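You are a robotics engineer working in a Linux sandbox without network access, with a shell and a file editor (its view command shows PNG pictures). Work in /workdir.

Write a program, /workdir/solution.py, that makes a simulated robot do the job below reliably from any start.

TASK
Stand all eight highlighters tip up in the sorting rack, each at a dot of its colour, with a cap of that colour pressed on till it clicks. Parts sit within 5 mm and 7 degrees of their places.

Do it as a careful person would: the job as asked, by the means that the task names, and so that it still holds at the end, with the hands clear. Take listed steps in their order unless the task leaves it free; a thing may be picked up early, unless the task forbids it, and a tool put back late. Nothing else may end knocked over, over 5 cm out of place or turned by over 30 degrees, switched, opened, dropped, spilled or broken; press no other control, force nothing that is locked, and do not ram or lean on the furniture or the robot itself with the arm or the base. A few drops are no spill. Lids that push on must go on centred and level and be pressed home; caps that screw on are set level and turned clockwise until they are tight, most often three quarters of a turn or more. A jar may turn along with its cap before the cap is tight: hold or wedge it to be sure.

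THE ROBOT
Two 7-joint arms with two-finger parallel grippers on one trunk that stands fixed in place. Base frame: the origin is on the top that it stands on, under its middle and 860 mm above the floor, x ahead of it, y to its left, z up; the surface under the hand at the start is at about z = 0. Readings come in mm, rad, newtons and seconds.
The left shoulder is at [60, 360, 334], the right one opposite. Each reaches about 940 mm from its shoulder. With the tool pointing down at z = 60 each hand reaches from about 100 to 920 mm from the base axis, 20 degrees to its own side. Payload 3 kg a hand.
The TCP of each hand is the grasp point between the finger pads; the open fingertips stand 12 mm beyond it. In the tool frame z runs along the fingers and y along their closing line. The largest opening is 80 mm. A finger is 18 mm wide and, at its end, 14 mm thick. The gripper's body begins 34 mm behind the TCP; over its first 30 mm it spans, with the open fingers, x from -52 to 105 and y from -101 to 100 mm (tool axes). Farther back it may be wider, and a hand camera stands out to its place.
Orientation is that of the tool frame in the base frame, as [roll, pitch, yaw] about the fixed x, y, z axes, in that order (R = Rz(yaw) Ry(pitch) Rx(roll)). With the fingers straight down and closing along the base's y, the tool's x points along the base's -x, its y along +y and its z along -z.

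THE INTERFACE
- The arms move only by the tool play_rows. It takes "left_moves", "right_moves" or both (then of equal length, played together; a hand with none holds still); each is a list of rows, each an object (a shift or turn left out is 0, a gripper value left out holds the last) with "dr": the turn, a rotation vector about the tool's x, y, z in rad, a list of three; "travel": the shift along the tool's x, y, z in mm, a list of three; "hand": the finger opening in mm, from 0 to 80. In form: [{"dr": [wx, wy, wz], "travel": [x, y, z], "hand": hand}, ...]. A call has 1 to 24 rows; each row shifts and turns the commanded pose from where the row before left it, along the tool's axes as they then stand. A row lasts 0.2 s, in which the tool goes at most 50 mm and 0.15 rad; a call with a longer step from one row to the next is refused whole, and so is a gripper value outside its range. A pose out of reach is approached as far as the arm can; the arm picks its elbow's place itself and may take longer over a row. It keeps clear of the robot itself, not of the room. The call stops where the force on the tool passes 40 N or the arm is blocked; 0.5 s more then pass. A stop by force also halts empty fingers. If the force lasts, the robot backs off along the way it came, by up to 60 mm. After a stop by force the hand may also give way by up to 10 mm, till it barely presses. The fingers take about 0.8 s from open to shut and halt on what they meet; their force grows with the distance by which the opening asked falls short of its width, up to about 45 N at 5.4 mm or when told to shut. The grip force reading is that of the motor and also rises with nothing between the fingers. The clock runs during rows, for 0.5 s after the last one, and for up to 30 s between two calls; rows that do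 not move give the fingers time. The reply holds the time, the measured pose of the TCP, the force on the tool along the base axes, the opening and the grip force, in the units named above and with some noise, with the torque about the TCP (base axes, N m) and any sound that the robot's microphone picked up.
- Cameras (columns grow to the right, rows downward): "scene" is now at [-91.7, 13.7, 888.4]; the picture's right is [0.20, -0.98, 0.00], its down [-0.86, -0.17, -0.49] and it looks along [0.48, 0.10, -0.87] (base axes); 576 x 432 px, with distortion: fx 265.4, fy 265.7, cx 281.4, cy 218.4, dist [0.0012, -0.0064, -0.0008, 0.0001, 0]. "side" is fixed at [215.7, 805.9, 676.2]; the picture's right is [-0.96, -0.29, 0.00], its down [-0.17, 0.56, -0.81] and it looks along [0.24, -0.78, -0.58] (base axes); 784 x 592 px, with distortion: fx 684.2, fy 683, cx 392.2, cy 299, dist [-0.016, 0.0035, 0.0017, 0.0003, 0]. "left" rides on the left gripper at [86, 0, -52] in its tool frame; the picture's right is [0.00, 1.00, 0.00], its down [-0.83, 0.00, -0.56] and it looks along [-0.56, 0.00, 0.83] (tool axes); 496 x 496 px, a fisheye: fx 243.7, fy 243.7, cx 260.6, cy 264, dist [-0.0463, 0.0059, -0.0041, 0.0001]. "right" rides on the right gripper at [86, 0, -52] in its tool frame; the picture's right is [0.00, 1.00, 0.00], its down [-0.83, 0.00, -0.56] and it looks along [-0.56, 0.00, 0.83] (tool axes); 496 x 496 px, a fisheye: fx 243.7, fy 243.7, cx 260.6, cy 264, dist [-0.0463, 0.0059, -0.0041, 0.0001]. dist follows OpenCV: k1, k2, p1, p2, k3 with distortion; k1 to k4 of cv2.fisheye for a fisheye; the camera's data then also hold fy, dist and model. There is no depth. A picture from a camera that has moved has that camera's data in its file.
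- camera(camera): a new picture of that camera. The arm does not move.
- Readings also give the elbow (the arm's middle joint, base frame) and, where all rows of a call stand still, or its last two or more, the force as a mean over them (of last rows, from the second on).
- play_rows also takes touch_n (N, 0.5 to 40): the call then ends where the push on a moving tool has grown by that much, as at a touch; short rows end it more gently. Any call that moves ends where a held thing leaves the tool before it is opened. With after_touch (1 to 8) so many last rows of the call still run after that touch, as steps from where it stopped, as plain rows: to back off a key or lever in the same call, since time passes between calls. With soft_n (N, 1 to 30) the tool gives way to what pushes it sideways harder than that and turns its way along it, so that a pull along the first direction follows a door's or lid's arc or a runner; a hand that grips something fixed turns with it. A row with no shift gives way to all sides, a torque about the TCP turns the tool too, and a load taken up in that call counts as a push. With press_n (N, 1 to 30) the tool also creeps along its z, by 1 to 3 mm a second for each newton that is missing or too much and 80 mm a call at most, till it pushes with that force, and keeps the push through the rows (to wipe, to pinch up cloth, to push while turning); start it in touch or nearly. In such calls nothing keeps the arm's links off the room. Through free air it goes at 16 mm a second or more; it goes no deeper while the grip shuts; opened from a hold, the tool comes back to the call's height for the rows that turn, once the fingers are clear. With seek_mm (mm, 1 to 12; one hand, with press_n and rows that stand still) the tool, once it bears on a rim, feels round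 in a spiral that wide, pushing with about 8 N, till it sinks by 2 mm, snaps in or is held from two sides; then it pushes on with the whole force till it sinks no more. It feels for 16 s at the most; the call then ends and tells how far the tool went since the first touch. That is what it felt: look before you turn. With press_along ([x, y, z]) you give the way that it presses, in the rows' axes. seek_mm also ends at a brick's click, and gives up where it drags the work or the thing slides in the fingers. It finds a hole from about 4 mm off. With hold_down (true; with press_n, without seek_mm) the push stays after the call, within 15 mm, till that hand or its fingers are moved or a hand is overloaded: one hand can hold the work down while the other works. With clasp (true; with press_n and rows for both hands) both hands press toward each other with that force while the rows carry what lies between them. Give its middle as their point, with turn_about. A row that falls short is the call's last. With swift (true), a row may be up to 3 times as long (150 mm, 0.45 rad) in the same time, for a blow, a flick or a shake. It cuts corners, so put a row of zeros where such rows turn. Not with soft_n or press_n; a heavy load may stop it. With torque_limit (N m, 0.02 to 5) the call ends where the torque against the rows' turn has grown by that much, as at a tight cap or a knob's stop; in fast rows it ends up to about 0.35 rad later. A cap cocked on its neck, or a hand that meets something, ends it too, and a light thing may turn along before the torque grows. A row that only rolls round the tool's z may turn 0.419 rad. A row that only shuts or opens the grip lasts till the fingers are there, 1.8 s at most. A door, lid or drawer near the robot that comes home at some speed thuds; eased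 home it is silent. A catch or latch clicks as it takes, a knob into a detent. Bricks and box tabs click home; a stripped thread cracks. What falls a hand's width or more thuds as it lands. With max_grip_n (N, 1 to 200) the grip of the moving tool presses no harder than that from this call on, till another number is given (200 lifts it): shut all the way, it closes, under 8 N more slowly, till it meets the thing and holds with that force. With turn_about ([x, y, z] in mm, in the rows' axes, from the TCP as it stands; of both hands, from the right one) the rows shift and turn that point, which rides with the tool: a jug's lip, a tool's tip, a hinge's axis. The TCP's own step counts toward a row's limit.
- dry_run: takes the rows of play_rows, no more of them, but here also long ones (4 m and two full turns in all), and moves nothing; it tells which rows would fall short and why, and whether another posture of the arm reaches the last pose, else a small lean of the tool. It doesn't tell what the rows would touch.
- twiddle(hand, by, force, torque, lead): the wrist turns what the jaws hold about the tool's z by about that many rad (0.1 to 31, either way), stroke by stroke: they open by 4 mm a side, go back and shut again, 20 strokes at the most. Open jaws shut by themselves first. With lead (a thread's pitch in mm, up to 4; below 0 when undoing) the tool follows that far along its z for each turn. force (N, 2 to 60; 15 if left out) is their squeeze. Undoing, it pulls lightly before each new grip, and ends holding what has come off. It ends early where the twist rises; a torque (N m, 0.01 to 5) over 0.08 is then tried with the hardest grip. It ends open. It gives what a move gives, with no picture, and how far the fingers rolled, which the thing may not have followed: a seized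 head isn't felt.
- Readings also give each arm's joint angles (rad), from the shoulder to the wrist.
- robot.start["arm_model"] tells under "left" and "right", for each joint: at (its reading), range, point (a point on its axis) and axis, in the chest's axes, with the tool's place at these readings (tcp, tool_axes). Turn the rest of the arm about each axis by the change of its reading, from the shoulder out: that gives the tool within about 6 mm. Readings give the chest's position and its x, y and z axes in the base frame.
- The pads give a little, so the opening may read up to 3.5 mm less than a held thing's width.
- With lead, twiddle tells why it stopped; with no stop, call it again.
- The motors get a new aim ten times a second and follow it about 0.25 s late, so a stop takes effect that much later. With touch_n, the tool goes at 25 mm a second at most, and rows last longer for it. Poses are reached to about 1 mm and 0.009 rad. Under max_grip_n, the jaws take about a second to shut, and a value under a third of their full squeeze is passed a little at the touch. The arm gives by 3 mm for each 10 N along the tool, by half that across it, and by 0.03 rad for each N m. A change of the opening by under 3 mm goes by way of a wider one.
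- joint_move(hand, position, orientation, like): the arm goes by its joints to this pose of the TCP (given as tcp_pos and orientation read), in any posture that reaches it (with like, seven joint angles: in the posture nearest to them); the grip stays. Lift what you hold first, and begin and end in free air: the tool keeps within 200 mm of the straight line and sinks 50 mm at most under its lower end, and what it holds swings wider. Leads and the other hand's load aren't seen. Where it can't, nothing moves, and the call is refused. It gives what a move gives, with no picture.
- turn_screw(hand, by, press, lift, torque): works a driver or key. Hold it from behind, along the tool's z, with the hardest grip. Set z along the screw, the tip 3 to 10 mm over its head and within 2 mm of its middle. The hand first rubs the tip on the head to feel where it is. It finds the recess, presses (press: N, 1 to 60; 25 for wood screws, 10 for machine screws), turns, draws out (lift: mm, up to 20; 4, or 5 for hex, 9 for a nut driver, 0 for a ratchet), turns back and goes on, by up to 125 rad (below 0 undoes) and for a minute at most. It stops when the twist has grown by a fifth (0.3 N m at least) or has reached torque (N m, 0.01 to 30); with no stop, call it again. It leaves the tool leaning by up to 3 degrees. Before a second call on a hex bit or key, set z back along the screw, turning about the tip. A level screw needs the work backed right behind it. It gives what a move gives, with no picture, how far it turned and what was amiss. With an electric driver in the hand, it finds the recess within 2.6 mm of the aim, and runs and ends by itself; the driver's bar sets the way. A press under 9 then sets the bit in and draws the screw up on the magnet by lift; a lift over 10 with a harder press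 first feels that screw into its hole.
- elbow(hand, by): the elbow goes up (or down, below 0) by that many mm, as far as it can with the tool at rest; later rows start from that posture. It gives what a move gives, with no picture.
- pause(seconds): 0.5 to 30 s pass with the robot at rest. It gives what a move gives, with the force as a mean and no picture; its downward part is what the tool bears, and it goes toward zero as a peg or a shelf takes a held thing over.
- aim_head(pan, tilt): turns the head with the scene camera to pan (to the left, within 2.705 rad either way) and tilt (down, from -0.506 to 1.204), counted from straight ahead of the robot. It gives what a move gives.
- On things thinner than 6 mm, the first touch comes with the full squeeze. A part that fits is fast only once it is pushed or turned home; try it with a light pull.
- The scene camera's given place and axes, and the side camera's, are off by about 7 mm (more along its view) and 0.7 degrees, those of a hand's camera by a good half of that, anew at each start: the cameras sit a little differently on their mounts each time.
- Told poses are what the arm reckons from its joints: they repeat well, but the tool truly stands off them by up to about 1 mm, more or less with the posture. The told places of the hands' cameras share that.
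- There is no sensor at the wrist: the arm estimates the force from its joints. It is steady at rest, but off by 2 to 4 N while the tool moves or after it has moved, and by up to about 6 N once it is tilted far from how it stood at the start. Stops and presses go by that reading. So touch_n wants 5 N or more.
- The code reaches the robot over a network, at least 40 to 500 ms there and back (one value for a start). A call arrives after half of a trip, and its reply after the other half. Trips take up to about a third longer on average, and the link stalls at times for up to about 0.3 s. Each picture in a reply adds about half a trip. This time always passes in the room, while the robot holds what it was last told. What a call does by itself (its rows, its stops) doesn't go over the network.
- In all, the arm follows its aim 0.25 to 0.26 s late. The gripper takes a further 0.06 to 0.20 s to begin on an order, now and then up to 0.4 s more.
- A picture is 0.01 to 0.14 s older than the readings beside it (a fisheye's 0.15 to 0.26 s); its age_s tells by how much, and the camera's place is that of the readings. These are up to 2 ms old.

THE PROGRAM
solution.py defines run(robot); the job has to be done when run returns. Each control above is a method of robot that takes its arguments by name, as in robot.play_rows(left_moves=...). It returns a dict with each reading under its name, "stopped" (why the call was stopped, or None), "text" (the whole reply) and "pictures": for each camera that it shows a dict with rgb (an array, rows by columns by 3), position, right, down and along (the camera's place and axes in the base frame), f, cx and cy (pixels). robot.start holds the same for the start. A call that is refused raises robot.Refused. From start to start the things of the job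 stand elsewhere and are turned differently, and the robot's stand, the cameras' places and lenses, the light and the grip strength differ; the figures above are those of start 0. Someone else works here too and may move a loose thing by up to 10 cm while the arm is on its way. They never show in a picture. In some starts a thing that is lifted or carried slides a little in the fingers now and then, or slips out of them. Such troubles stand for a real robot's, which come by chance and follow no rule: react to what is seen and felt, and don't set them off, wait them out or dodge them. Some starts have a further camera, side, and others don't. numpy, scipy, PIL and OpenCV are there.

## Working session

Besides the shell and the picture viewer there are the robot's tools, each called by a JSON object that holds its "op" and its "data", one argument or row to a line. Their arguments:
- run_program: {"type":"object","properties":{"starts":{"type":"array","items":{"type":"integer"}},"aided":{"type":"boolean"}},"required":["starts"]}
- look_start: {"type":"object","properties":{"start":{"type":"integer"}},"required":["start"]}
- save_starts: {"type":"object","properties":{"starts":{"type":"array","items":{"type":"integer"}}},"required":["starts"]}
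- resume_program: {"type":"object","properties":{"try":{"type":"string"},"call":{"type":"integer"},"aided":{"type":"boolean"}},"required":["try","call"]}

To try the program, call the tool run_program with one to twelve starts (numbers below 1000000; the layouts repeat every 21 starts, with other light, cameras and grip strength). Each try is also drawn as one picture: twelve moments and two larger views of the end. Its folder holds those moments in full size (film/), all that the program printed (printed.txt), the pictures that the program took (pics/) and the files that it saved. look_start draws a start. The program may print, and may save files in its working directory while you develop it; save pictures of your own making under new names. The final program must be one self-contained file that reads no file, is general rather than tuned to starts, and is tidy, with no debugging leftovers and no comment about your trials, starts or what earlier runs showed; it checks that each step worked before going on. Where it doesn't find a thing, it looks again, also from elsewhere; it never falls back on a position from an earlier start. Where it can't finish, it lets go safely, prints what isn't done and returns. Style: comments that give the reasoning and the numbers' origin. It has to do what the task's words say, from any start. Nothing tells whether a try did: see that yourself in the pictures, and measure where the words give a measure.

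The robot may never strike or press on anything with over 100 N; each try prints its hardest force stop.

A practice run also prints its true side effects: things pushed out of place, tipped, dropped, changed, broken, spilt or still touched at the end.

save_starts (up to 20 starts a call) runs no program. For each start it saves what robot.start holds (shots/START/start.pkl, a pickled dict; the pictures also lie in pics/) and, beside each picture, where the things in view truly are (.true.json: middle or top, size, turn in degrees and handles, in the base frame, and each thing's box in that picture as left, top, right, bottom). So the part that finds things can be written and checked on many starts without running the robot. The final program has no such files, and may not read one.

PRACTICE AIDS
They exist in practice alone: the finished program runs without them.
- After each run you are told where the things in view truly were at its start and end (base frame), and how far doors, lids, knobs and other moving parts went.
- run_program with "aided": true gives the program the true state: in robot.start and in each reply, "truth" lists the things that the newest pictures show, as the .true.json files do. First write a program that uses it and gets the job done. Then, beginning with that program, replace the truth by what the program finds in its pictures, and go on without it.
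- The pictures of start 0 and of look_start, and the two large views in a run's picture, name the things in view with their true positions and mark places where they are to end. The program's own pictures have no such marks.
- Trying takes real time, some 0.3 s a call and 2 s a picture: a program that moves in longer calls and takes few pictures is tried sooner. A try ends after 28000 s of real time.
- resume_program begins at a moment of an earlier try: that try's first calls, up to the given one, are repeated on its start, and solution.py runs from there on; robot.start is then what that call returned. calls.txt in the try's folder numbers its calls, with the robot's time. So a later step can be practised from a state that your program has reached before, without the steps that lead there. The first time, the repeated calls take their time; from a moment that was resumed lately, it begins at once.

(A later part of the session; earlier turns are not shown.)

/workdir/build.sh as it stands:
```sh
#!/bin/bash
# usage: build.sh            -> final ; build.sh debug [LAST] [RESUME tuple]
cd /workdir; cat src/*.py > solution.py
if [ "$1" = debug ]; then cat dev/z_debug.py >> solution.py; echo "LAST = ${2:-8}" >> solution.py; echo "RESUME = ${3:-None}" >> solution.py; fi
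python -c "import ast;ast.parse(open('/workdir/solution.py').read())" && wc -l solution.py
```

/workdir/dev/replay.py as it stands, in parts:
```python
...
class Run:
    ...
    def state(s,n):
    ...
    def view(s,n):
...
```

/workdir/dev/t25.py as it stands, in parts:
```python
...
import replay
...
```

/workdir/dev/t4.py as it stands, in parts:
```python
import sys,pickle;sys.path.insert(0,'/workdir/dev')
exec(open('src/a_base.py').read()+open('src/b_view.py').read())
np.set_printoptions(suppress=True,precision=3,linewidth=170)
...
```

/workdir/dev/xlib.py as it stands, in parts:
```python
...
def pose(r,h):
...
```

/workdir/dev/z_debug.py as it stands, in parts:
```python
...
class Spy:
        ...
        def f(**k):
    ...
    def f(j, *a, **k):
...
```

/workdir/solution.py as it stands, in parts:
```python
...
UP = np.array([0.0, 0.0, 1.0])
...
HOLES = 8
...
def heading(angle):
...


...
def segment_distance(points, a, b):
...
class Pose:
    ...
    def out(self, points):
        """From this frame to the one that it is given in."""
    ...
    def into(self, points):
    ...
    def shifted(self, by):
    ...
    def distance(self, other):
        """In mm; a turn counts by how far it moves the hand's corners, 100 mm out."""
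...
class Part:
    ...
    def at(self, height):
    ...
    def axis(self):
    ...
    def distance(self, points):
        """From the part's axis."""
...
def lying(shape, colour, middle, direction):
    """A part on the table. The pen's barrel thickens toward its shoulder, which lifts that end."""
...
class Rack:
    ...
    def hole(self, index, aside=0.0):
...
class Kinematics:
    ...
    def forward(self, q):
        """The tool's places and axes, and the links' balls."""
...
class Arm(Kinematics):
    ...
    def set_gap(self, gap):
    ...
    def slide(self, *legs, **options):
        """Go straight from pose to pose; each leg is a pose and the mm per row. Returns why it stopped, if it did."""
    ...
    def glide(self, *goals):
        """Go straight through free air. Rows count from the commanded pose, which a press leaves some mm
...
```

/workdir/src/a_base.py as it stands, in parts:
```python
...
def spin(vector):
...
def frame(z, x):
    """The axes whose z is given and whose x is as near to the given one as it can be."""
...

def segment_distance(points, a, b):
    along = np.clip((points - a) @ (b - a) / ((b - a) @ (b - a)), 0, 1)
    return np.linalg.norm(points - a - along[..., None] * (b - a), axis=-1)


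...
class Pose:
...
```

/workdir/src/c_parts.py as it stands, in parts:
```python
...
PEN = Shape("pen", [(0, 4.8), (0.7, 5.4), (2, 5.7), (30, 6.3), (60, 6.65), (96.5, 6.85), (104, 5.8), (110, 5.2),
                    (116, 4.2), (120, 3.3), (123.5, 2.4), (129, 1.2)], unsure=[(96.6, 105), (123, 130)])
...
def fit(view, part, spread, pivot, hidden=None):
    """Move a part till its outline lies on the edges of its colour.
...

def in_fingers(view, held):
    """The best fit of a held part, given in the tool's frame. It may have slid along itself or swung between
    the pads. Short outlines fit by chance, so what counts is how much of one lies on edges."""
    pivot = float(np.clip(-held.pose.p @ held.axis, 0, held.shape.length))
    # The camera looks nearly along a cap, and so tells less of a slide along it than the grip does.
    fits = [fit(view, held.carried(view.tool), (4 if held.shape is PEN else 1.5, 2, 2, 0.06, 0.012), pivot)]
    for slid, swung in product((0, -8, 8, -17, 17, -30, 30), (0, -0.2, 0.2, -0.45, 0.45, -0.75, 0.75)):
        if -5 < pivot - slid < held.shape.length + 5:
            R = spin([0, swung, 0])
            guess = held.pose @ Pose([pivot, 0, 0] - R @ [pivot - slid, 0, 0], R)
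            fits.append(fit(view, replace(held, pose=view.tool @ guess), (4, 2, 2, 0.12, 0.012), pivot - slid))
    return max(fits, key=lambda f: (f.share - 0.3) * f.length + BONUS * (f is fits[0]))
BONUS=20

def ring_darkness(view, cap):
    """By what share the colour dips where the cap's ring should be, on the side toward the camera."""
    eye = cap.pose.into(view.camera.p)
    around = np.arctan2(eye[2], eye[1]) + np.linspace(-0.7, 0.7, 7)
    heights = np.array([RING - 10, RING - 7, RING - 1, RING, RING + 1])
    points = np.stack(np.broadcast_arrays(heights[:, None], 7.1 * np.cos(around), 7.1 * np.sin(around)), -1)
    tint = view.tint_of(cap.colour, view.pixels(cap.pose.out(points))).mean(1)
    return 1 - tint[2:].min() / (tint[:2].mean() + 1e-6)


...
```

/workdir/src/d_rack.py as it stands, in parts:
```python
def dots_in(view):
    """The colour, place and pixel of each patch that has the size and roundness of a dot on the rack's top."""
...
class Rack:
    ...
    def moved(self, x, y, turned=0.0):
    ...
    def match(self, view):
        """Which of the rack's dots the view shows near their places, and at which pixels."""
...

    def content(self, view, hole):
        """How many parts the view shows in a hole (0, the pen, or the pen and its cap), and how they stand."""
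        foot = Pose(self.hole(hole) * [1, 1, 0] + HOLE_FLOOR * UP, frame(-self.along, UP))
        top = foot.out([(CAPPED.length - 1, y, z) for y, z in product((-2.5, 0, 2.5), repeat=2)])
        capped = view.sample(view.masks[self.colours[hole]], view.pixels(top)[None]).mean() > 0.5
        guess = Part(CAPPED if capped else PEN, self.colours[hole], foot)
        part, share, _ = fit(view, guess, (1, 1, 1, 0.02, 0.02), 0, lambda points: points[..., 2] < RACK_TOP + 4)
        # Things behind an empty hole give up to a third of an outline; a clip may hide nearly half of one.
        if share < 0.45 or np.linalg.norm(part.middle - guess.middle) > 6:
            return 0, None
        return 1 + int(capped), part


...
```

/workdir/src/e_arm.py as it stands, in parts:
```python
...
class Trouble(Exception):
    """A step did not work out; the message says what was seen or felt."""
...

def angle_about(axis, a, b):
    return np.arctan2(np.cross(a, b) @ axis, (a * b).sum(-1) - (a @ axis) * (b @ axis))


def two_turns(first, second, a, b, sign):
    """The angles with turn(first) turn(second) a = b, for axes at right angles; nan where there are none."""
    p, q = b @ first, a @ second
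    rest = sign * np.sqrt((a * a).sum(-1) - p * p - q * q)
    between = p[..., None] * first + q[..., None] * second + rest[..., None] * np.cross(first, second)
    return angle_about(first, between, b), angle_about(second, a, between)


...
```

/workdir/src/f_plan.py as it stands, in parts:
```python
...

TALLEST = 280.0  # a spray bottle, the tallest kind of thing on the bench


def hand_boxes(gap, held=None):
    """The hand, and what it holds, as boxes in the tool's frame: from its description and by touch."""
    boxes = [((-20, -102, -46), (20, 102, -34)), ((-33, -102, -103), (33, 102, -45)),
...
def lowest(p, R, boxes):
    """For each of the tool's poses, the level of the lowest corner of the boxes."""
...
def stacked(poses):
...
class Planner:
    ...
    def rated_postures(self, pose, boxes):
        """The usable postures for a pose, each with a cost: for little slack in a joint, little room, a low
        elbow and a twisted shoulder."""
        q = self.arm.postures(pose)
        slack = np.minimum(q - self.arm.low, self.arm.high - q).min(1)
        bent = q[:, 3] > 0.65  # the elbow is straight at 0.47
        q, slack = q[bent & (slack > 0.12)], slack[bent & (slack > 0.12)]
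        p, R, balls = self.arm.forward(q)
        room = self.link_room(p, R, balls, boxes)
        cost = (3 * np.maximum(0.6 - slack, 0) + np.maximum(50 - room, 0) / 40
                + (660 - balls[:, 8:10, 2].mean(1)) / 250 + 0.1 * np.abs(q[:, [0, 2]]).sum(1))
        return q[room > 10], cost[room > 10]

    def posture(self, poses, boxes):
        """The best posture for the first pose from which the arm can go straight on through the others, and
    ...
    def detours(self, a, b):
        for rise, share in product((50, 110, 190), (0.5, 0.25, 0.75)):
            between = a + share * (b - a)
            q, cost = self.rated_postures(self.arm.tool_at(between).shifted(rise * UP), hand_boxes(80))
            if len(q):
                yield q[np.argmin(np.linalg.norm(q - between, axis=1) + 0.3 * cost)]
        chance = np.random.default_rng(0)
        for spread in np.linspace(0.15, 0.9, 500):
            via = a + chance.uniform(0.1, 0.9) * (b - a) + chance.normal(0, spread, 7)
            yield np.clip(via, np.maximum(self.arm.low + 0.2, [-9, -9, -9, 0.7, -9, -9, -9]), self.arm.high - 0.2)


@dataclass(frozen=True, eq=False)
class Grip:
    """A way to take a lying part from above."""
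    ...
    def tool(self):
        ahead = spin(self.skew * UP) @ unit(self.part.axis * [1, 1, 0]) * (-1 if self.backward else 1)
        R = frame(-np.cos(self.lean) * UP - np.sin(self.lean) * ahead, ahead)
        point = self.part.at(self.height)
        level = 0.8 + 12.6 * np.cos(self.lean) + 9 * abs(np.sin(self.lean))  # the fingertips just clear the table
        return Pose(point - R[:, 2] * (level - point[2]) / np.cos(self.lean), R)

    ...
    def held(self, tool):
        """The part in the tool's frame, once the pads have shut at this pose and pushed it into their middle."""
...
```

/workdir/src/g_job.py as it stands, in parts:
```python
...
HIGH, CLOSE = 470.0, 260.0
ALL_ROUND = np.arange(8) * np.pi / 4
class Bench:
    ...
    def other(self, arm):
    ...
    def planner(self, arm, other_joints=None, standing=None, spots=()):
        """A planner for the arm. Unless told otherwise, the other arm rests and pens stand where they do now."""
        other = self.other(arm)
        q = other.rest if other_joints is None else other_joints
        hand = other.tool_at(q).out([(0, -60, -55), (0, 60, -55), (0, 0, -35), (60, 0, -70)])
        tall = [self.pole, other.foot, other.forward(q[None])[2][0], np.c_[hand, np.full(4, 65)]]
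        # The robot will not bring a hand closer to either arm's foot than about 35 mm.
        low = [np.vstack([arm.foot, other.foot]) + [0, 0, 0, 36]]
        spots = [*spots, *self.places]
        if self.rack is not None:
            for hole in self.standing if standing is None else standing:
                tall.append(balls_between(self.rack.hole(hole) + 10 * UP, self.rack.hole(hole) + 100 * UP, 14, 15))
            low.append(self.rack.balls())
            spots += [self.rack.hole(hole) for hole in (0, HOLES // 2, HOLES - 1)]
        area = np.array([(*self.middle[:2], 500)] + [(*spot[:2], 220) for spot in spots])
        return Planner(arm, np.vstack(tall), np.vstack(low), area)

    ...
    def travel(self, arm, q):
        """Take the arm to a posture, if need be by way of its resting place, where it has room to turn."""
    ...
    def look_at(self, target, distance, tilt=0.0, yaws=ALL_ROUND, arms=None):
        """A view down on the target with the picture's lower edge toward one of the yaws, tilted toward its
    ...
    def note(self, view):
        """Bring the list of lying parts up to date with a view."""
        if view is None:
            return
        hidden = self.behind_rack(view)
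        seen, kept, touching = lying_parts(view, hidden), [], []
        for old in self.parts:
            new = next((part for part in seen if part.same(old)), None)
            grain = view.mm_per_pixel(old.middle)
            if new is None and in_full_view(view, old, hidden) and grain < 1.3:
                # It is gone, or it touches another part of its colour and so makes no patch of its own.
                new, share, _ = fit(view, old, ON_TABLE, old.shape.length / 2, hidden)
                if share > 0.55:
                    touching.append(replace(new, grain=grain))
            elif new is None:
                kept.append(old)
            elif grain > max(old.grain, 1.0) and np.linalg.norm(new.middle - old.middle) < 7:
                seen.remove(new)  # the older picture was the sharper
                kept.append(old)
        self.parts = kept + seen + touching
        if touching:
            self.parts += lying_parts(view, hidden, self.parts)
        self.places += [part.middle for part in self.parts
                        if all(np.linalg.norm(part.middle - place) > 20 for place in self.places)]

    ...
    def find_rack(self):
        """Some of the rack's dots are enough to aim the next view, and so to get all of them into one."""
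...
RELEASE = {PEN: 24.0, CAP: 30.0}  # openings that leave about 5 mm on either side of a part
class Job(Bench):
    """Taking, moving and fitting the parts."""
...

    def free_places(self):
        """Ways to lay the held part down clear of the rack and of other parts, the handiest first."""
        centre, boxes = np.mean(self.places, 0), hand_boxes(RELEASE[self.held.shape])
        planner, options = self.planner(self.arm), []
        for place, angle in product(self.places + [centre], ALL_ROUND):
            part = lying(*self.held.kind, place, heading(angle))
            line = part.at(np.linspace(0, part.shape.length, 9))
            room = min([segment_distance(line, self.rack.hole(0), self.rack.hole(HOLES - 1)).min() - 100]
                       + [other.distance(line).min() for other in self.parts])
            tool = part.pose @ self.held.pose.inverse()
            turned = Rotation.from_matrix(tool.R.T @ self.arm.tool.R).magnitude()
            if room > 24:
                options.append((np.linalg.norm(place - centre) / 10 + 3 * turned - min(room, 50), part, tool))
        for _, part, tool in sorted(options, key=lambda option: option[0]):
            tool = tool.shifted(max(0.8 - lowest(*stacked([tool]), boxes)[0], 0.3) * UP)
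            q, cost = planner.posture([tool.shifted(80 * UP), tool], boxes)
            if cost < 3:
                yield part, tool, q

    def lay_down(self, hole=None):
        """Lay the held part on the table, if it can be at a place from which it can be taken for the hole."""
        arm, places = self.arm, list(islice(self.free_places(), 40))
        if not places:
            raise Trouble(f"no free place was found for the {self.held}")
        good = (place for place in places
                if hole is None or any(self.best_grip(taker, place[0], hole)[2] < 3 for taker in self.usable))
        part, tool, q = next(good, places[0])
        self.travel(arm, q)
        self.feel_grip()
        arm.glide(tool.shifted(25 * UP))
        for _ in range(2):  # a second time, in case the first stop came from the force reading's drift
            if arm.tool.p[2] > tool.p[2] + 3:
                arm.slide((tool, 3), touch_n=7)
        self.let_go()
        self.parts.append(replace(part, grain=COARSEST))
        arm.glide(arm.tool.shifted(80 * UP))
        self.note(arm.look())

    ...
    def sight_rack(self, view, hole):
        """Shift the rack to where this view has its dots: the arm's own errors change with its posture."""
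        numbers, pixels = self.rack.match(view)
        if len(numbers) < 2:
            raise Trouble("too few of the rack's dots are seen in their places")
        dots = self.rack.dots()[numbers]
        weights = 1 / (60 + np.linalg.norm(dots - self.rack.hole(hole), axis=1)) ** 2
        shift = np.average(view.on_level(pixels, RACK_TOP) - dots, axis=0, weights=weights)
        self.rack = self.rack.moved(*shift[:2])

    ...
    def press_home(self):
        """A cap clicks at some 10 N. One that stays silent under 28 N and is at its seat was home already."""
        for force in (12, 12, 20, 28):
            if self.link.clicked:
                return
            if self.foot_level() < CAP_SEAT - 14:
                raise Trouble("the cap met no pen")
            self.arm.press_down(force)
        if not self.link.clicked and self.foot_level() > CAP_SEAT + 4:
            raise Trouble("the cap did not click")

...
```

```bash
cd /workdir && python - <<'E'
p='src/c_parts.py';s=open(p).read()
old=s[s.index("def in_fingers"):s.index("def ring_darkness")]
new='''def in_fingers(view, held):
    """The best fit of a held part, given in the tool's frame. It may have slid along itself or swung between
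    the pads. A short outline may fit by chance, so fits are rated by the length that lies on edges."""
    pivot = float(np.clip(-held.pose.p @ held.axis, 0, held.shape.length))
    # The camera looks nearly along a cap, and so tells less of a slide along it than the grip does.
    spread = (4 if held.shape is PEN else 1.5, 2, 2, 0.08, 0.012)
    rated = []
    for slid, swung in product((0, -7, 7, -15, 15, -28, 28), (0, -0.2, 0.2, -0.45, 0.45, -0.75, 0.75)):
        if -5 < pivot - slid < held.shape.length + 5:
            R = spin([0, swung, 0])
            guess = view.tool @ held.pose @ Pose([pivot, 0, 0] - R @ [pivot - slid, 0, 0], R)
            found = fit(view, replace(held, pose=guess), spread, pivot - slid)
            unlikely = 4 * np.sqrt(abs(slid)) + 20 * np.sqrt(abs(swung))
            rated.append(((found.share - 0.3) * found.length - unlikely, found))
    return max(rated, key=lambda pair: pair[0])[1]


'''
s=s.replace(old,new)
open(p,'w').write(s)
E
python dev/t25.py
```

```text
015 127 yellow cap large -8 0.12 2.6 [-6.7  3.2 -4. ] 4.1 0.71
015 167 red cap large -7 0.43 2.3 [-5.2  2.2  0.6] -3.3 0.86
015 309 green cap small -2 -0.03 -1.7 [-6.   2.7 -3.6] 3.3 0.72
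015 313 green cap small 2 0.12 -1.5 [-6.7  3.6 -3.7] -0.0 0.70
015 313 green cap large -9 -0.39 2.2 [-7.3  3.6 -4. ] 0.8 0.69
015 351 purple cap large 7 -0.11 -1.0 [-12.1   1.7  -4.5] 5.9 0.62
015 368 purple cap large 4 0.26 1.8 [2.4 2.  3.2] -1.6 0.65
015 385 purple cap small 3 -0.01 1.5 [1.2 1.7 3.4] -2.2 0.50
015 385 purple cap large 4 -0.19 1.6 [1.9 1.7 3.8] -2.7 0.51
012 329 green cap large -8 -0.38 0.2 [-5.2  2.1 -1.2] 2.2 0.70
011 82 purple cap large -7 -0.07 -0.7 [-5.3  2.1 -3. ] 2.8 0.81
011 85 purple cap large -7 0.22 1.0 [-7.1  1.4 -4.9] -0.1 0.46
('pen', 'none') 31 [-1.28  0.31 -0.94  0.38  0.85] [0.94 0.62 0.54 0.84 0.06]
('pen', 'small') 31 [-1.35  0.31 -0.68  0.37  0.84] [1.06 0.62 0.65 0.8  0.06]
('pen', 'large') 31 [-1.4   0.27 -0.83  0.43  0.84] [1.27 0.62 0.7  0.8  0.06]
('cap', 'none') 43 [-0.62  1.86 -0.43  0.21  0.73] [1.41 0.94 1.37 0.84 0.11]
('cap', 'small') 43 [-0.24  1.91  0.04  0.15  0.73] [2.04 0.95 1.66 1.15 0.11]
('cap', 'large') 43 [-1.03  1.99 -0.25  0.54  0.71] [3.44 0.95 2.12 1.82 0.12]
0.31210165840011456
```

```bash
cd /workdir && python - <<'E'
p='src/f_plan.py';s=open(p).read()
s=s.replace('''        bent = q[:, 3] > 0.65  # the elbow is straight at 0.47
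        q, slack = q[bent & (slack > 0.12)], slack[bent & (slack > 0.12)]
''','''        usable = (slack > 0.12) & (q > LEAST_ANGLES).all(1)
        q, slack = q[usable], slack[usable]
''')
s=s.replace('''np.maximum(self.arm.low + 0.2, [-9, -9, -9, 0.7, -9, -9, -9])''','''np.maximum(self.arm.low + 0.2, LEAST_ANGLES)''')
s=s.replace('''on the bench

''','''on the bench
# The elbow is straight at 0.47 rad; with the sixth joint under 0 the hand is folded back onto the forearm.
LEAST_ANGLES = np.array([-np.inf, -np.inf, -np.inf, 0.65, -np.inf, 0.1, -np.inf])

''',1)
s=s.replace('''@dataclass(frozen=True, eq=False)
class Grip:''','''def leaning(ahead, lean):
    """The axes of a hand that points down, with its camera ahead and its body leaning that way."""
    return frame(-np.cos(lean) * UP - np.sin(lean) * ahead, ahead)


@dataclass(frozen=True, eq=False)
class Grip:''')
s=s.replace('''        R = frame(-np.cos(self.lean) * UP - np.sin(self.lean) * ahead, ahead)
        point = self.part.at(self.height)
''','''        R, point = leaning(ahead, self.lean), self.part.at(self.height)
''')
open(p,'w').write(s)
p='src/g_job.py';s=open(p).read()
s=s.replace('''        tall = [self.pole, other.foot, other.forward(q[None])[2][0], np.c_[hand, np.full(4, 65)]]
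        # The robot will not bring a hand closer to either arm's foot than about 35 mm.
''','''        # The robot will not bring a hand or link closer to an arm's foot than about 35 mm; links keep 10 anyway.
        tall = [self.pole, other.foot + [0, 0, 0, 26], other.forward(q[None])[2][0], np.c_[hand, np.full(4, 65)]]
''')
old=s[s.index("    def free_places"):s.index("    def lay_down")]
new='''    def free_places(self):
        """Ways to lay the held part down clear of the rack and of other parts, the handiest first. One that
        has swung far in the fingers is set down on its lower end."""
        held, centre, boxes = self.held, np.mean(self.places, 0), hand_boxes(RELEASE[self.held.shape])
        way = np.sign(held.axis[0])
        lean = np.clip(np.arctan2(-way * held.axis[2], abs(held.axis[0])), -0.35, 0.35)
        planner, options = self.planner(self.arm), []
        for place, angle in product(self.places + [centre], ALL_ROUND):
            part, R = lying(*held.kind, place, heading(angle)), leaning(way * heading(angle), lean)
            line = part.at(np.linspace(0, part.shape.length, 9))
            room = min([segment_distance(line, self.rack.hole(0), self.rack.hole(HOLES - 1)).min() - 100]
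                       + [other.distance(line).min() for other in self.parts])
            turned = Rotation.from_matrix(R.T @ self.arm.tool.R).magnitude()
            if room > 24:
                options.append((np.linalg.norm(place - centre) / 10 + 3 * turned - min(room, 50), part, R))
        for _, part, R in sorted(options, key=lambda option: option[0]):
            tool = Pose(part.middle - R @ held.middle, R)
            level = min(lowest(*stacked([tool]), boxes)[0] - 0.5, (tool @ held.pose).out(held.shape.skin)[:, 2].min())
            tool = tool.shifted((0.3 - level) * UP)
            q, cost = planner.posture([tool.shifted(80 * UP), tool], boxes)
            if cost < 3:
                yield part, tool, q

'''
s=s.replace(old,new)
s=s.replace("CAP_SEAT - 14","CAP_SEAT - 16")
open(p,'w').write(s)
E
(python dev/study.py "range(21)" > dev/study.txt 2>&1 &) ; cat src/*.py > solution.py && cat >> solution.py <<'E'

def run(robot):
    j = Job(robot)
    j.find_rack(); a = j.arm
    print(j.rack.pose.p, j.rack.along)
    side = np.cross(UP, j.rack.along); side *= -np.sign(side[0])
    T = Pose(j.rack.hole(3) + 60 * side + 100 * UP, leaning(side, 0))
    a.set_gap(0)
    q, c = j.planner(a).posture([T, T.shifted(-112 * UP)], hand_boxes(0)); j.travel(a, q)
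    a.glide(T.shifted(-112 * UP))
    for k in range(2):
        s = a.slide((a.tool.shifted(-35 * side), 3), touch_n=12)
        print(s, j.rack.pose.into(a.tool.p), j.link.now[a.name + '_contact_force'])
    a.glide(a.tool.shifted(10 * side), a.tool.shifted(10 * side + 120 * UP))
    j.find_rack(); print(j.rack.pose.p, j.rack.along)
E
```

```text
(no output)
```

{"op": "run_program", "data": {
  "starts": [13],
  "aided": true
}}

```text
start 13: the program ran to its end; ended at 33 s after 19 calls; force stops 0; side effects: none; picture: runs/016_start13/film.png
truly, at the start (base frame, mm): highlighter middle [416.0, 89.0, 7.0], turned 178.0 degrees; highlighter middle [261.0, 200.0, 7.0], turned 0.0 degrees; highlighter middle [204.0, 86.0, 7.0], turned 179.0 degrees; highlighter middle [332.0, 291.0, 7.0], turned -178.0 degrees; highlighter middle [490.0, 290.0, 7.0], turned 90.0 degrees; highlighter middle [155.0, 239.0, 7.0], turned -7.0 degrees; highlighter middle [298.0, 39.0, 7.0], turned -87.0 degrees; highlighter middle [426.0, 207.0, 7.0], turned -176.0 degrees; highlighter cap middle [368.0, 170.0, 8.0], turned -178.0 degrees; highlighter cap middle [160.0, 30.0, 8.0], turned 3.0 degrees; highlighter cap middle [179.0, 347.0, 8.0], turned -88.0 degrees; highlighter cap middle [296.0, 200.0, 8.0], turned 5.0 degrees; highlighter cap middle [380.0, 270.0, 8.0], turned -177.0 degrees; highlighter cap middle [425.0, 318.0, 8.0], turned 176.0 degrees; highlighter cap middle [242.0, 307.0, 8.0], turned 6.0 degrees; highlighter cap middle [377.0, 334.0, 8.0], turned -173.0 degrees
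truly, at the end (base frame, mm): highlighter middle [416.0, 89.0, 7.0], turned 178.0 degrees; highlighter middle [261.0, 200.0, 7.0], turned 0.0 degrees; highlighter middle [204.0, 86.0, 7.0], turned 179.0 degrees; highlighter middle [332.0, 291.0, 7.0], turned -178.0 degrees; highlighter middle [490.0, 290.0, 7.0], turned 90.0 degrees; highlighter middle [155.0, 239.0, 7.0], turned -7.0 degrees; highlighter middle [298.0, 39.0, 7.0], turned -87.0 degrees; highlighter middle [426.0, 207.0, 7.0], turned -176.0 degrees; highlighter cap middle [368.0, 170.0, 8.0], turned -178.0 degrees; highlighter cap middle [160.0, 30.0, 8.0], turned 3.0 degrees; highlighter cap middle [179.0, 347.0, 8.0], turned -88.0 degrees; highlighter cap middle [296.0, 200.0, 8.0], turned 5.0 degrees; highlighter cap middle [380.0, 270.0, 8.0], turned -177.0 degrees; highlighter cap middle [425.0, 318.0, 8.0], turned 176.0 degrees; highlighter cap middle [242.0, 307.0, 8.0], turned 6.0 degrees; highlighter cap middle [377.0, 334.0, 8.0], turned -173.0 degrees
[ 428.85507818 -103.1051565    44.        ] [0.00200646 0.99999799 0.        ]
stopped in row 10 (right hand): the force on the tool changed by as much as was asked; the commanded pose now lies on the row's line, as far along as the tool got [ 15.92495609  39.98711143 -11.5       ] [0.9, -1.3, 0.5]
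stopped in row 4 (right hand): the force on the tool changed by as much as was asked; the commanded pose now lies on the row's line, as far along as the tool got [ 16.22916905  37.8877176  -11.4       ] [-0.7, -0.5, -1.5]
[ 432.02565042 -101.47481429   44.        ] [0.00534912 0.99998569 0.        ]
```

```bash
cd /workdir && ls runs/016_start13/film runs/016_start13/pics; python - <<'E'
import cv2,glob,numpy as np
fs=sorted(glob.glob('/workdir/runs/016_start13/film/*.png'))
a=cv2.imread(fs[0]);print(a.shape)
ims=[cv2.resize(cv2.imread(f)[150:240,285:415],None,fx=3,fy=3,interpolation=cv2.INTER_CUBIC) for f in fs[:12]]
cv2.imwrite('/workdir/view/a.png',np.vstack([np.hstack(ims[i:i+3]) for i in range(0,12,3)]))
E
cat dev/study.txt
```

```text
runs/016_start13/film:
00_0s.png
01_6s.png
02_6s.png
03_11s.png
04_11s.png
05_17s.png
06_17s.png
07_24s.png
08_24s.png
09_31s.png
10_31s.png
11_33s.png

runs/016_start13/pics:
000_left.json
000_left.png
000_right.json
000_right.png
000_scene.json
000_scene.png
000_side.json
000_side.png
005_right.json
005_right.png
008_right.json
008_right.png
020_right.json
020_right.png
024_right.json
024_right.png
(400, 640, 3)
0 16 ..... xx....... 23s jm71 ppL|pcL|ypL|ycL|rpL|rcL|gpR|gcR|ypR|ycL|gpL|gcL|ppL|pcR|rpR|rcR B RELAY|rcR
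1 16 ..... ......... 26s jm77 ppR|pcL|ypL|ycL|rpL|rcL|gpL|gcL|ypR|ycR|ppR l0.0 RELAY|gpR RELAY|gpR|gcR|ppR|pcR|rpR|rcR B RELAY|rcR
2 16 ..... ......... 24s jm76 ppL|pcL|ypL|ycL|rpL|rcL|gpR|gcR|ypR|ycL|ppL l0.0 RELAY|gpR|gcL|ppL|pcR|rpR|rcR B RELAY|rcR
3 16 ..... ......... 20s jm78 ppL|pcL|ypL|ycL|rpL|rcL|gpR|gcL|ypR|ycL cr2|gpR|gcR|ppL|pcR|rpR|rcR
```

View /workdir/view/a.png

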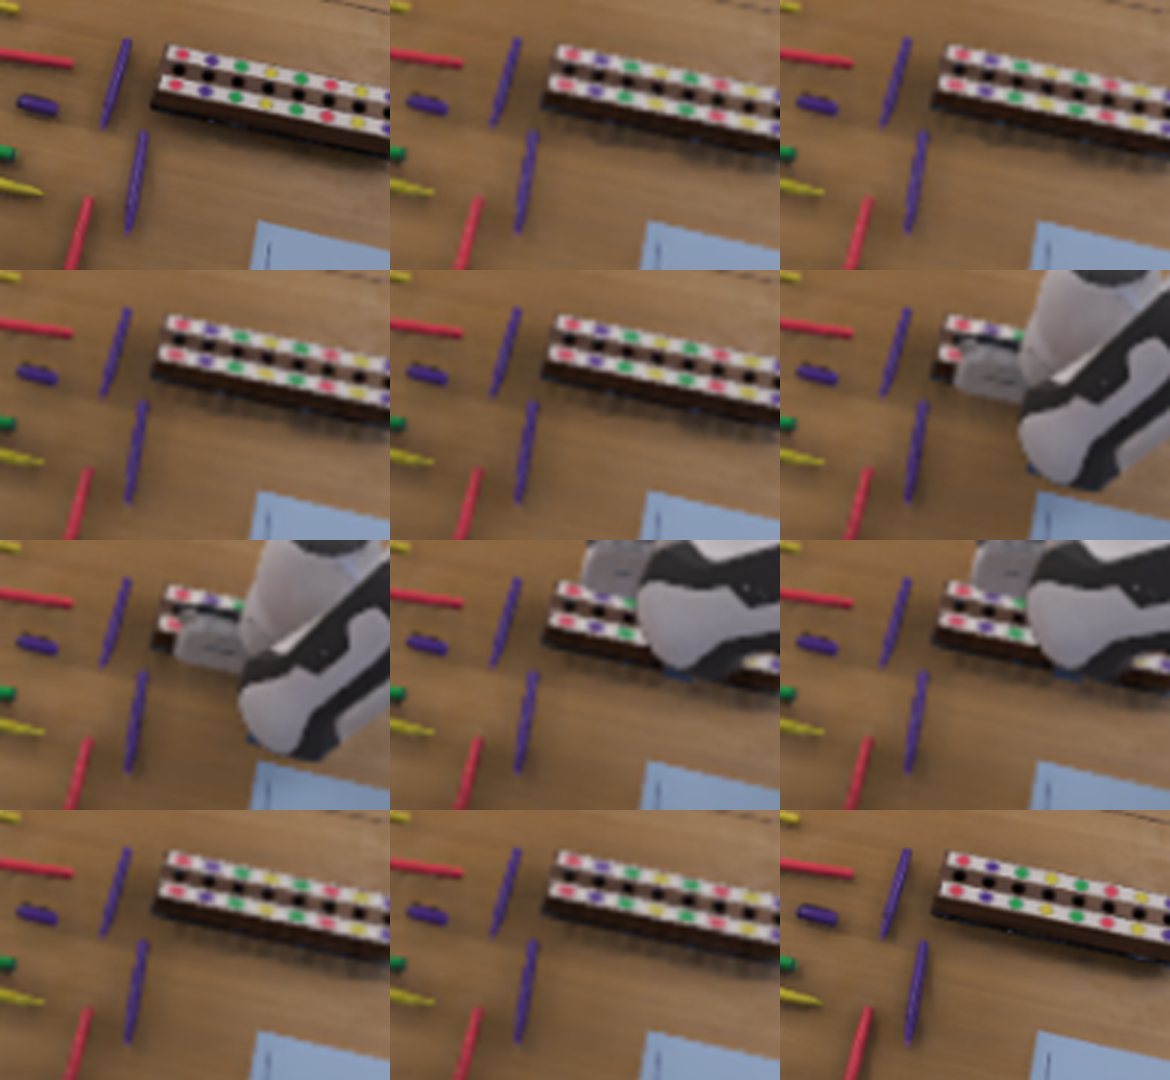

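```bash
cd /workdir && cat dev/study.txt && python - <<'E'
p='src/d_rack.py';s=open(p).read()
s=s.replace('''    def content(self, view, hole):''','''    def followed(self, view):
        """The rack where the view has it: the same one, unless more of its dots fit at another place."""
        seen = dots_in(view)
        if len(seen) < 5:
            return self
        dots, places = self.dots(), np.array([place for _, place, _ in seen])
        alike = np.array([[colour == self.colours[i // 2] for i in range(len(dots))] for colour, _, _ in seen])
        best, most = self, max(len(self.match(view)[0]) + 1, 4)
        # Two seen dots and two of the rack's that are as far apart fix a place; the farthest are the surest.
        for (a, i), (b, j) in sorted(combinations(np.argwhere(alike), 2), key=lambda two: -abs(two[0][1] - two[1][1])):
            there, here = places[b] - places[a], dots[j] - dots[i]
            if i != j and abs(np.linalg.norm(there) - np.linalg.norm(here)) < 4:
                rack = self.moved(0, 0, angle_about(UP, here, there))
                rack = rack.moved(*(places[a] - rack.dots()[i])[:2])
                count = np.sum(alike & (np.linalg.norm(places[:, None] - rack.dots(), axis=-1) < 5))
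                if count > most:
                    best, most = rack, count
        return best

    def content(self, view, hole):''')
open(p,'w').write(s)
p='src/e_arm.py';s=open(p).read()
old=s[s.index("def angle_about"):s.index("def two_turns")]
s=s.replace(old,'');open(p,'w').write(s)
p='src/a_base.py';s=open(p).read()
s=s.replace("def segment_distance",old+"def segment_distance");open(p,'w').write(s)
p='src/g_job.py';s=open(p).read()
s=s.replace('''        """Bring the list of lying parts up to date with a view."""
        if view is None:
            return
''','''        """Bring the rack's place and the list of lying parts up to date with a view."""
        if view is None:
            return
        self.rack = self.rack.followed(view)
''')
old=s[s.index("        numbers, pixels = self.rack.match(view)\n        if len(numbers) < 2"):s.index("        dots = self.rack.dots()[numbers]")]
new='''        before, self.rack = self.rack, self.rack.followed(view)
        if self.rack is not before:
            raise Trouble("the rack is not where it was")
        numbers, pixels = self.rack.match(view)
        if len(numbers) < 2:
            view = self.look_at(self.rack.pose.p, CLOSE, arms=[self.arm])
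            self.rack = self.rack if view is None else self.rack.followed(view)
            raise Trouble("too few of the rack's dots were seen in their places")
'''
s=s.replace(old,new);open(p,'w').write(s)
E
cat > dev/t26.py <<'E'
from replay import *
R=Run('015');rng=np.random.default_rng(1);t0=time.time();k=0
for e in R.cams[2:]:
    n=e['n'];v=R.view(n);rack=R.state(n)['rack']
    if n<60: rack=R.state(70)['rack']
    same=rack.followed(v) is rack;out=[]
    for d in ((0,34,0),(41,0,0),tuple(rng.uniform(-70,70,2))+(rng.uniform(-.3,.3),)):
        w=rack.moved(*d);f=w.followed(v);k+=1
        out.append('  -  ' if f is w else f'{np.linalg.norm(f.dots()-rack.dots(),axis=1).max():5.1f}')
    if dots_in(v): print(n,len(dots_in(v)),len(rack.match(v)[0]),'' if same else 'MOVED',*out,end=' | ')
print((time.time()-t0)/k)
E
python dev/t26.py
```

```text
0 16 ..... xx....... 23s jm71 ppL|pcL|ypL|ycL|rpL|rcL|gpR|gcR|ypR|ycL|gpL|gcL|ppL|pcR|rpR|rcR B RELAY|rcR
1 16 ..... ......... 26s jm77 ppR|pcL|ypL|ycL|rpL|rcL|gpL|gcL|ypR|ycR|ppR l0.0 RELAY|gpR RELAY|gpR|gcR|ppR|pcR|rpR|rcR B RELAY|rcR
2 16 ..... ......... 24s jm76 ppL|pcL|ypL|ycL|rpL|rcL|gpR|gcR|ypR|ycL|ppL l0.0 RELAY|gpR|gcL|ppL|pcR|rpR|rcR B RELAY|rcR
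3 16 ..... ......... 20s jm78 ppL|pcL|ypL|ycL|rpL|rcL|gpR|gcL|ypR|ycL cr2|gpR|gcR|ppL|pcR|rpR|rcR
4 16 ..... ......... 19s jm82 ppL|pcR|ypR|ycL|rpL|rcL|gpR|gcR|ypL|ycL|gpR|gcL|ppL|pcL|rpL|rcR
5 16 ..... .x....... 21s jm73 ppL|pcL|ypL|ycL|rpL|rcL|gpR|gcR|ypR|ycR|gpR|gcL|ppR|pcR|rpR|rcR B RELAY|rcR
10 16 16    1.6   1.6   1.6 | 13 16 16    1.5   1.5   1.5 | 16 16 16    1.5   1.5   1.5 | 19 16 16    1.4   1.4   1.4 | 22 12 12    1.4   1.4   1.4 | 27 16 16    1.2   1.2   1.2 | 30 16 16    1.2   1.2   1.2 | 33 16 16    1.3   1.3   1.3 | 36 16 16    1.0   1.0   1.0 | 40 16 16    2.2   2.2   2.2 | 43 10 10    1.9   1.9   1.9 | 46 4 4    -     -     -   | 55 7 7    1.7   1.7   1.7 | 61 9 9    1.5   1.5   1.5 | 65 7 7    1.0   1.0   1.0 | 71 5 5    1.3   1.3   1.3 | 86 3 3    -     -     -   | 92 3 3    -     -     -   | 106 9 9    1.1   1.1   1.1 | 112 6 6    1.5   1.5   1.5 | 127 4 4    -     -     -   | 133 4 4    -     -     -   | 149 10 10    0.9   0.9   0.9 | 157 7 7    1.7   1.7   1.7 | 170 7 7    3.5   3.5   3.5 | 176 7 7    0.9   0.9   0.9 | 192 11 11    0.8   0.8   0.8 | 198 7 7    1.0   1.0   1.0 | 213 6 6    1.5   1.5   1.5 | 219 6 6    1.1   1.1   1.1 | 232 12 12    1.2   1.2   1.2 | 238 11 11    0.8   0.8   0.8 | 267 2 2    -     -     -   | 271 6 6    1.3   1.3   1.3 | 277 6 6    0.7   0.7   0.7 | 292 10 10    0.8   0.8   0.8 | 298 8 8    1.4   1.4   1.4 | 313 6 6    0.5   0.5   0.5 | 320 6 6    0.7   0.7   0.7 | 324 2 2    -     -     -   | 330 2 2    -     -     -   | 334 8 8    0.7   0.7   0.7 | 340 6 6    0.3   0.3   0.3 | 371 8 8    1.5   1.5   1.5 | 378 8 8    0.8   0.8   0.8 | 385 9 9    0.9   0.9   0.9 | 399 9 9    1.9   -     1.9 | 413 6 6    0.4   0.4   0.4 | 419 5 5    0.4   0.4   0.4 | 445 9 9    2.6   -     2.6 | 459 7 7    1.6   -     1.6 | 465 6 6    0.9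   -     0.9 | 494 1 1    -     -     -   | 500 1 1    -     -     -   | 515 8 8    0.8   -     0.8 | 521 5 5    1.7   -     1.7 | 524 8 8   42.6  42.6  42.6 | 0.03356147936297587
```

```bash
cd /workdir && sleep 280; cat dev/study.txt | tail -n +7; ./build.sh debug
```

```text
6 16 ..... ......... 31s jm99 ppR|pcR|ypR|ycR l0.0 k0.5 B RELAY|ycR|rpR|rcL cr4|gpR|gcR|ypL|ycL l-0.3 k0.5 B RELAY|ycR|gpR RELAY|gpR|gcL|ppR|pcR k0.5 RELAY|pcR|rpL|rcR B RELAY|rcL
7 16 ..... xx....... 24s jm75 ppL|pcL|ypL|ycL|rpL|rcL|gpR|gcR|ypR|ycL|ppL l0.0 RELAY|gpL|gcL|ppL|pcR|rpR|rcR B RELAY|rcR
8 16 ..... ......... 20s jm78 ppL|pcL|ypL|ycL|rpL|rcL|gpR|gcR|ypR|ycL|gpR|gcL|ppL|pcR|rpR|rcR
9 16 ..... xx....... 22s jm70 ppL|pcL|ypL|ycL|rpL|rcL|gpR|gcR|ypR|ycL|gpL|gcL|ppL|pcR|rpR|rcR
10 16 ..... xx....... 31s jm89 ppR|pcR|ypR|ycR|rpR|rcL|gpR|gcR|ypL|ycR k-0.5 B RELAY|ycR|gpR|gcL|ppR|pcR k0.5 RELAY|pcR|rpL|rcR l0.42 B RELAY|rcL
11 16 ..... ......... 21s jm93 ppL|pcR|ypL|ycL|rpL|rcR cr3|gpL|gcL|ypR|ycR|gpR|gcR|ppL|pcL|rpR|rcR l0.0 B RELAY|rcR
12 16 ..... ......... 20s jm79 ppL|pcL|ypL|ycL|rpL|rcL|gpR|gcR|ypR|ycR|gpR|gcL|ppL|pcR|rpL|rcR B RELAY|rcR
13 16 ..... ......... 33s jm93 ppR|pcR|ypR|ycR|rpL|rcL|gpR|gcR|ypL|ycL|gpR|gcL|ppR|pcR k0.5 RELAY|pcR|rpR l0.0 B RELAY|rpL|rcR l0.42 B RELAY|rcL
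14 16 ..... ......... 20s jm73 ppL|pcL|ypL|ycL|rpL|rcL|gpL|gcL|ypR|ycL|gpR RELAY|gpR|gcR|ppR|pcR|rpR|rcR
15 16 ..... xx....... 19s jm77 ppL|pcL|ypL|ycL|rpL|rcL|gpR|gcL|ypR|ycL|gpR|gcR|ppL|pcR|rpR|rcR B RELAY|rcR
16 16 ..... xx....... 19s jm76 ppL|pcL|ypL|ycL|rpL|rcL|gpR|gcR|ypR|ycR cr2|ppR l0.0 RELAY|gpR|gcL|ppR|pcR|rpR|rcR l0.0 B RELAY|rcR
17 16 ..... ......... 19s jm78 ppR|pcL|ypL|ycL|rpL|rcL|gpR|gcR|ypR|ycL|ppL l0.0 RELAY|gpL|gcL|ppR|pcR|rpR|rcR B RELAY|rcR
18 16 ..... ......... 19s jm81 ppL|pcL|ypL|ycL|rpR|rcR|gpR|gcR|ypR|ycL cr3|ppL l-0.3 RELAY|gpR|gcL|ppR|pcR|rpL|rcL
19 16 ..... ......... 18s jm78 ppL|pcR|ypR|ycR|rpR|rcR|gpR|gcR|ypL|ycL|gpR|gcL|ppL|pcL|rpL|rcL
1687 solution.py
```

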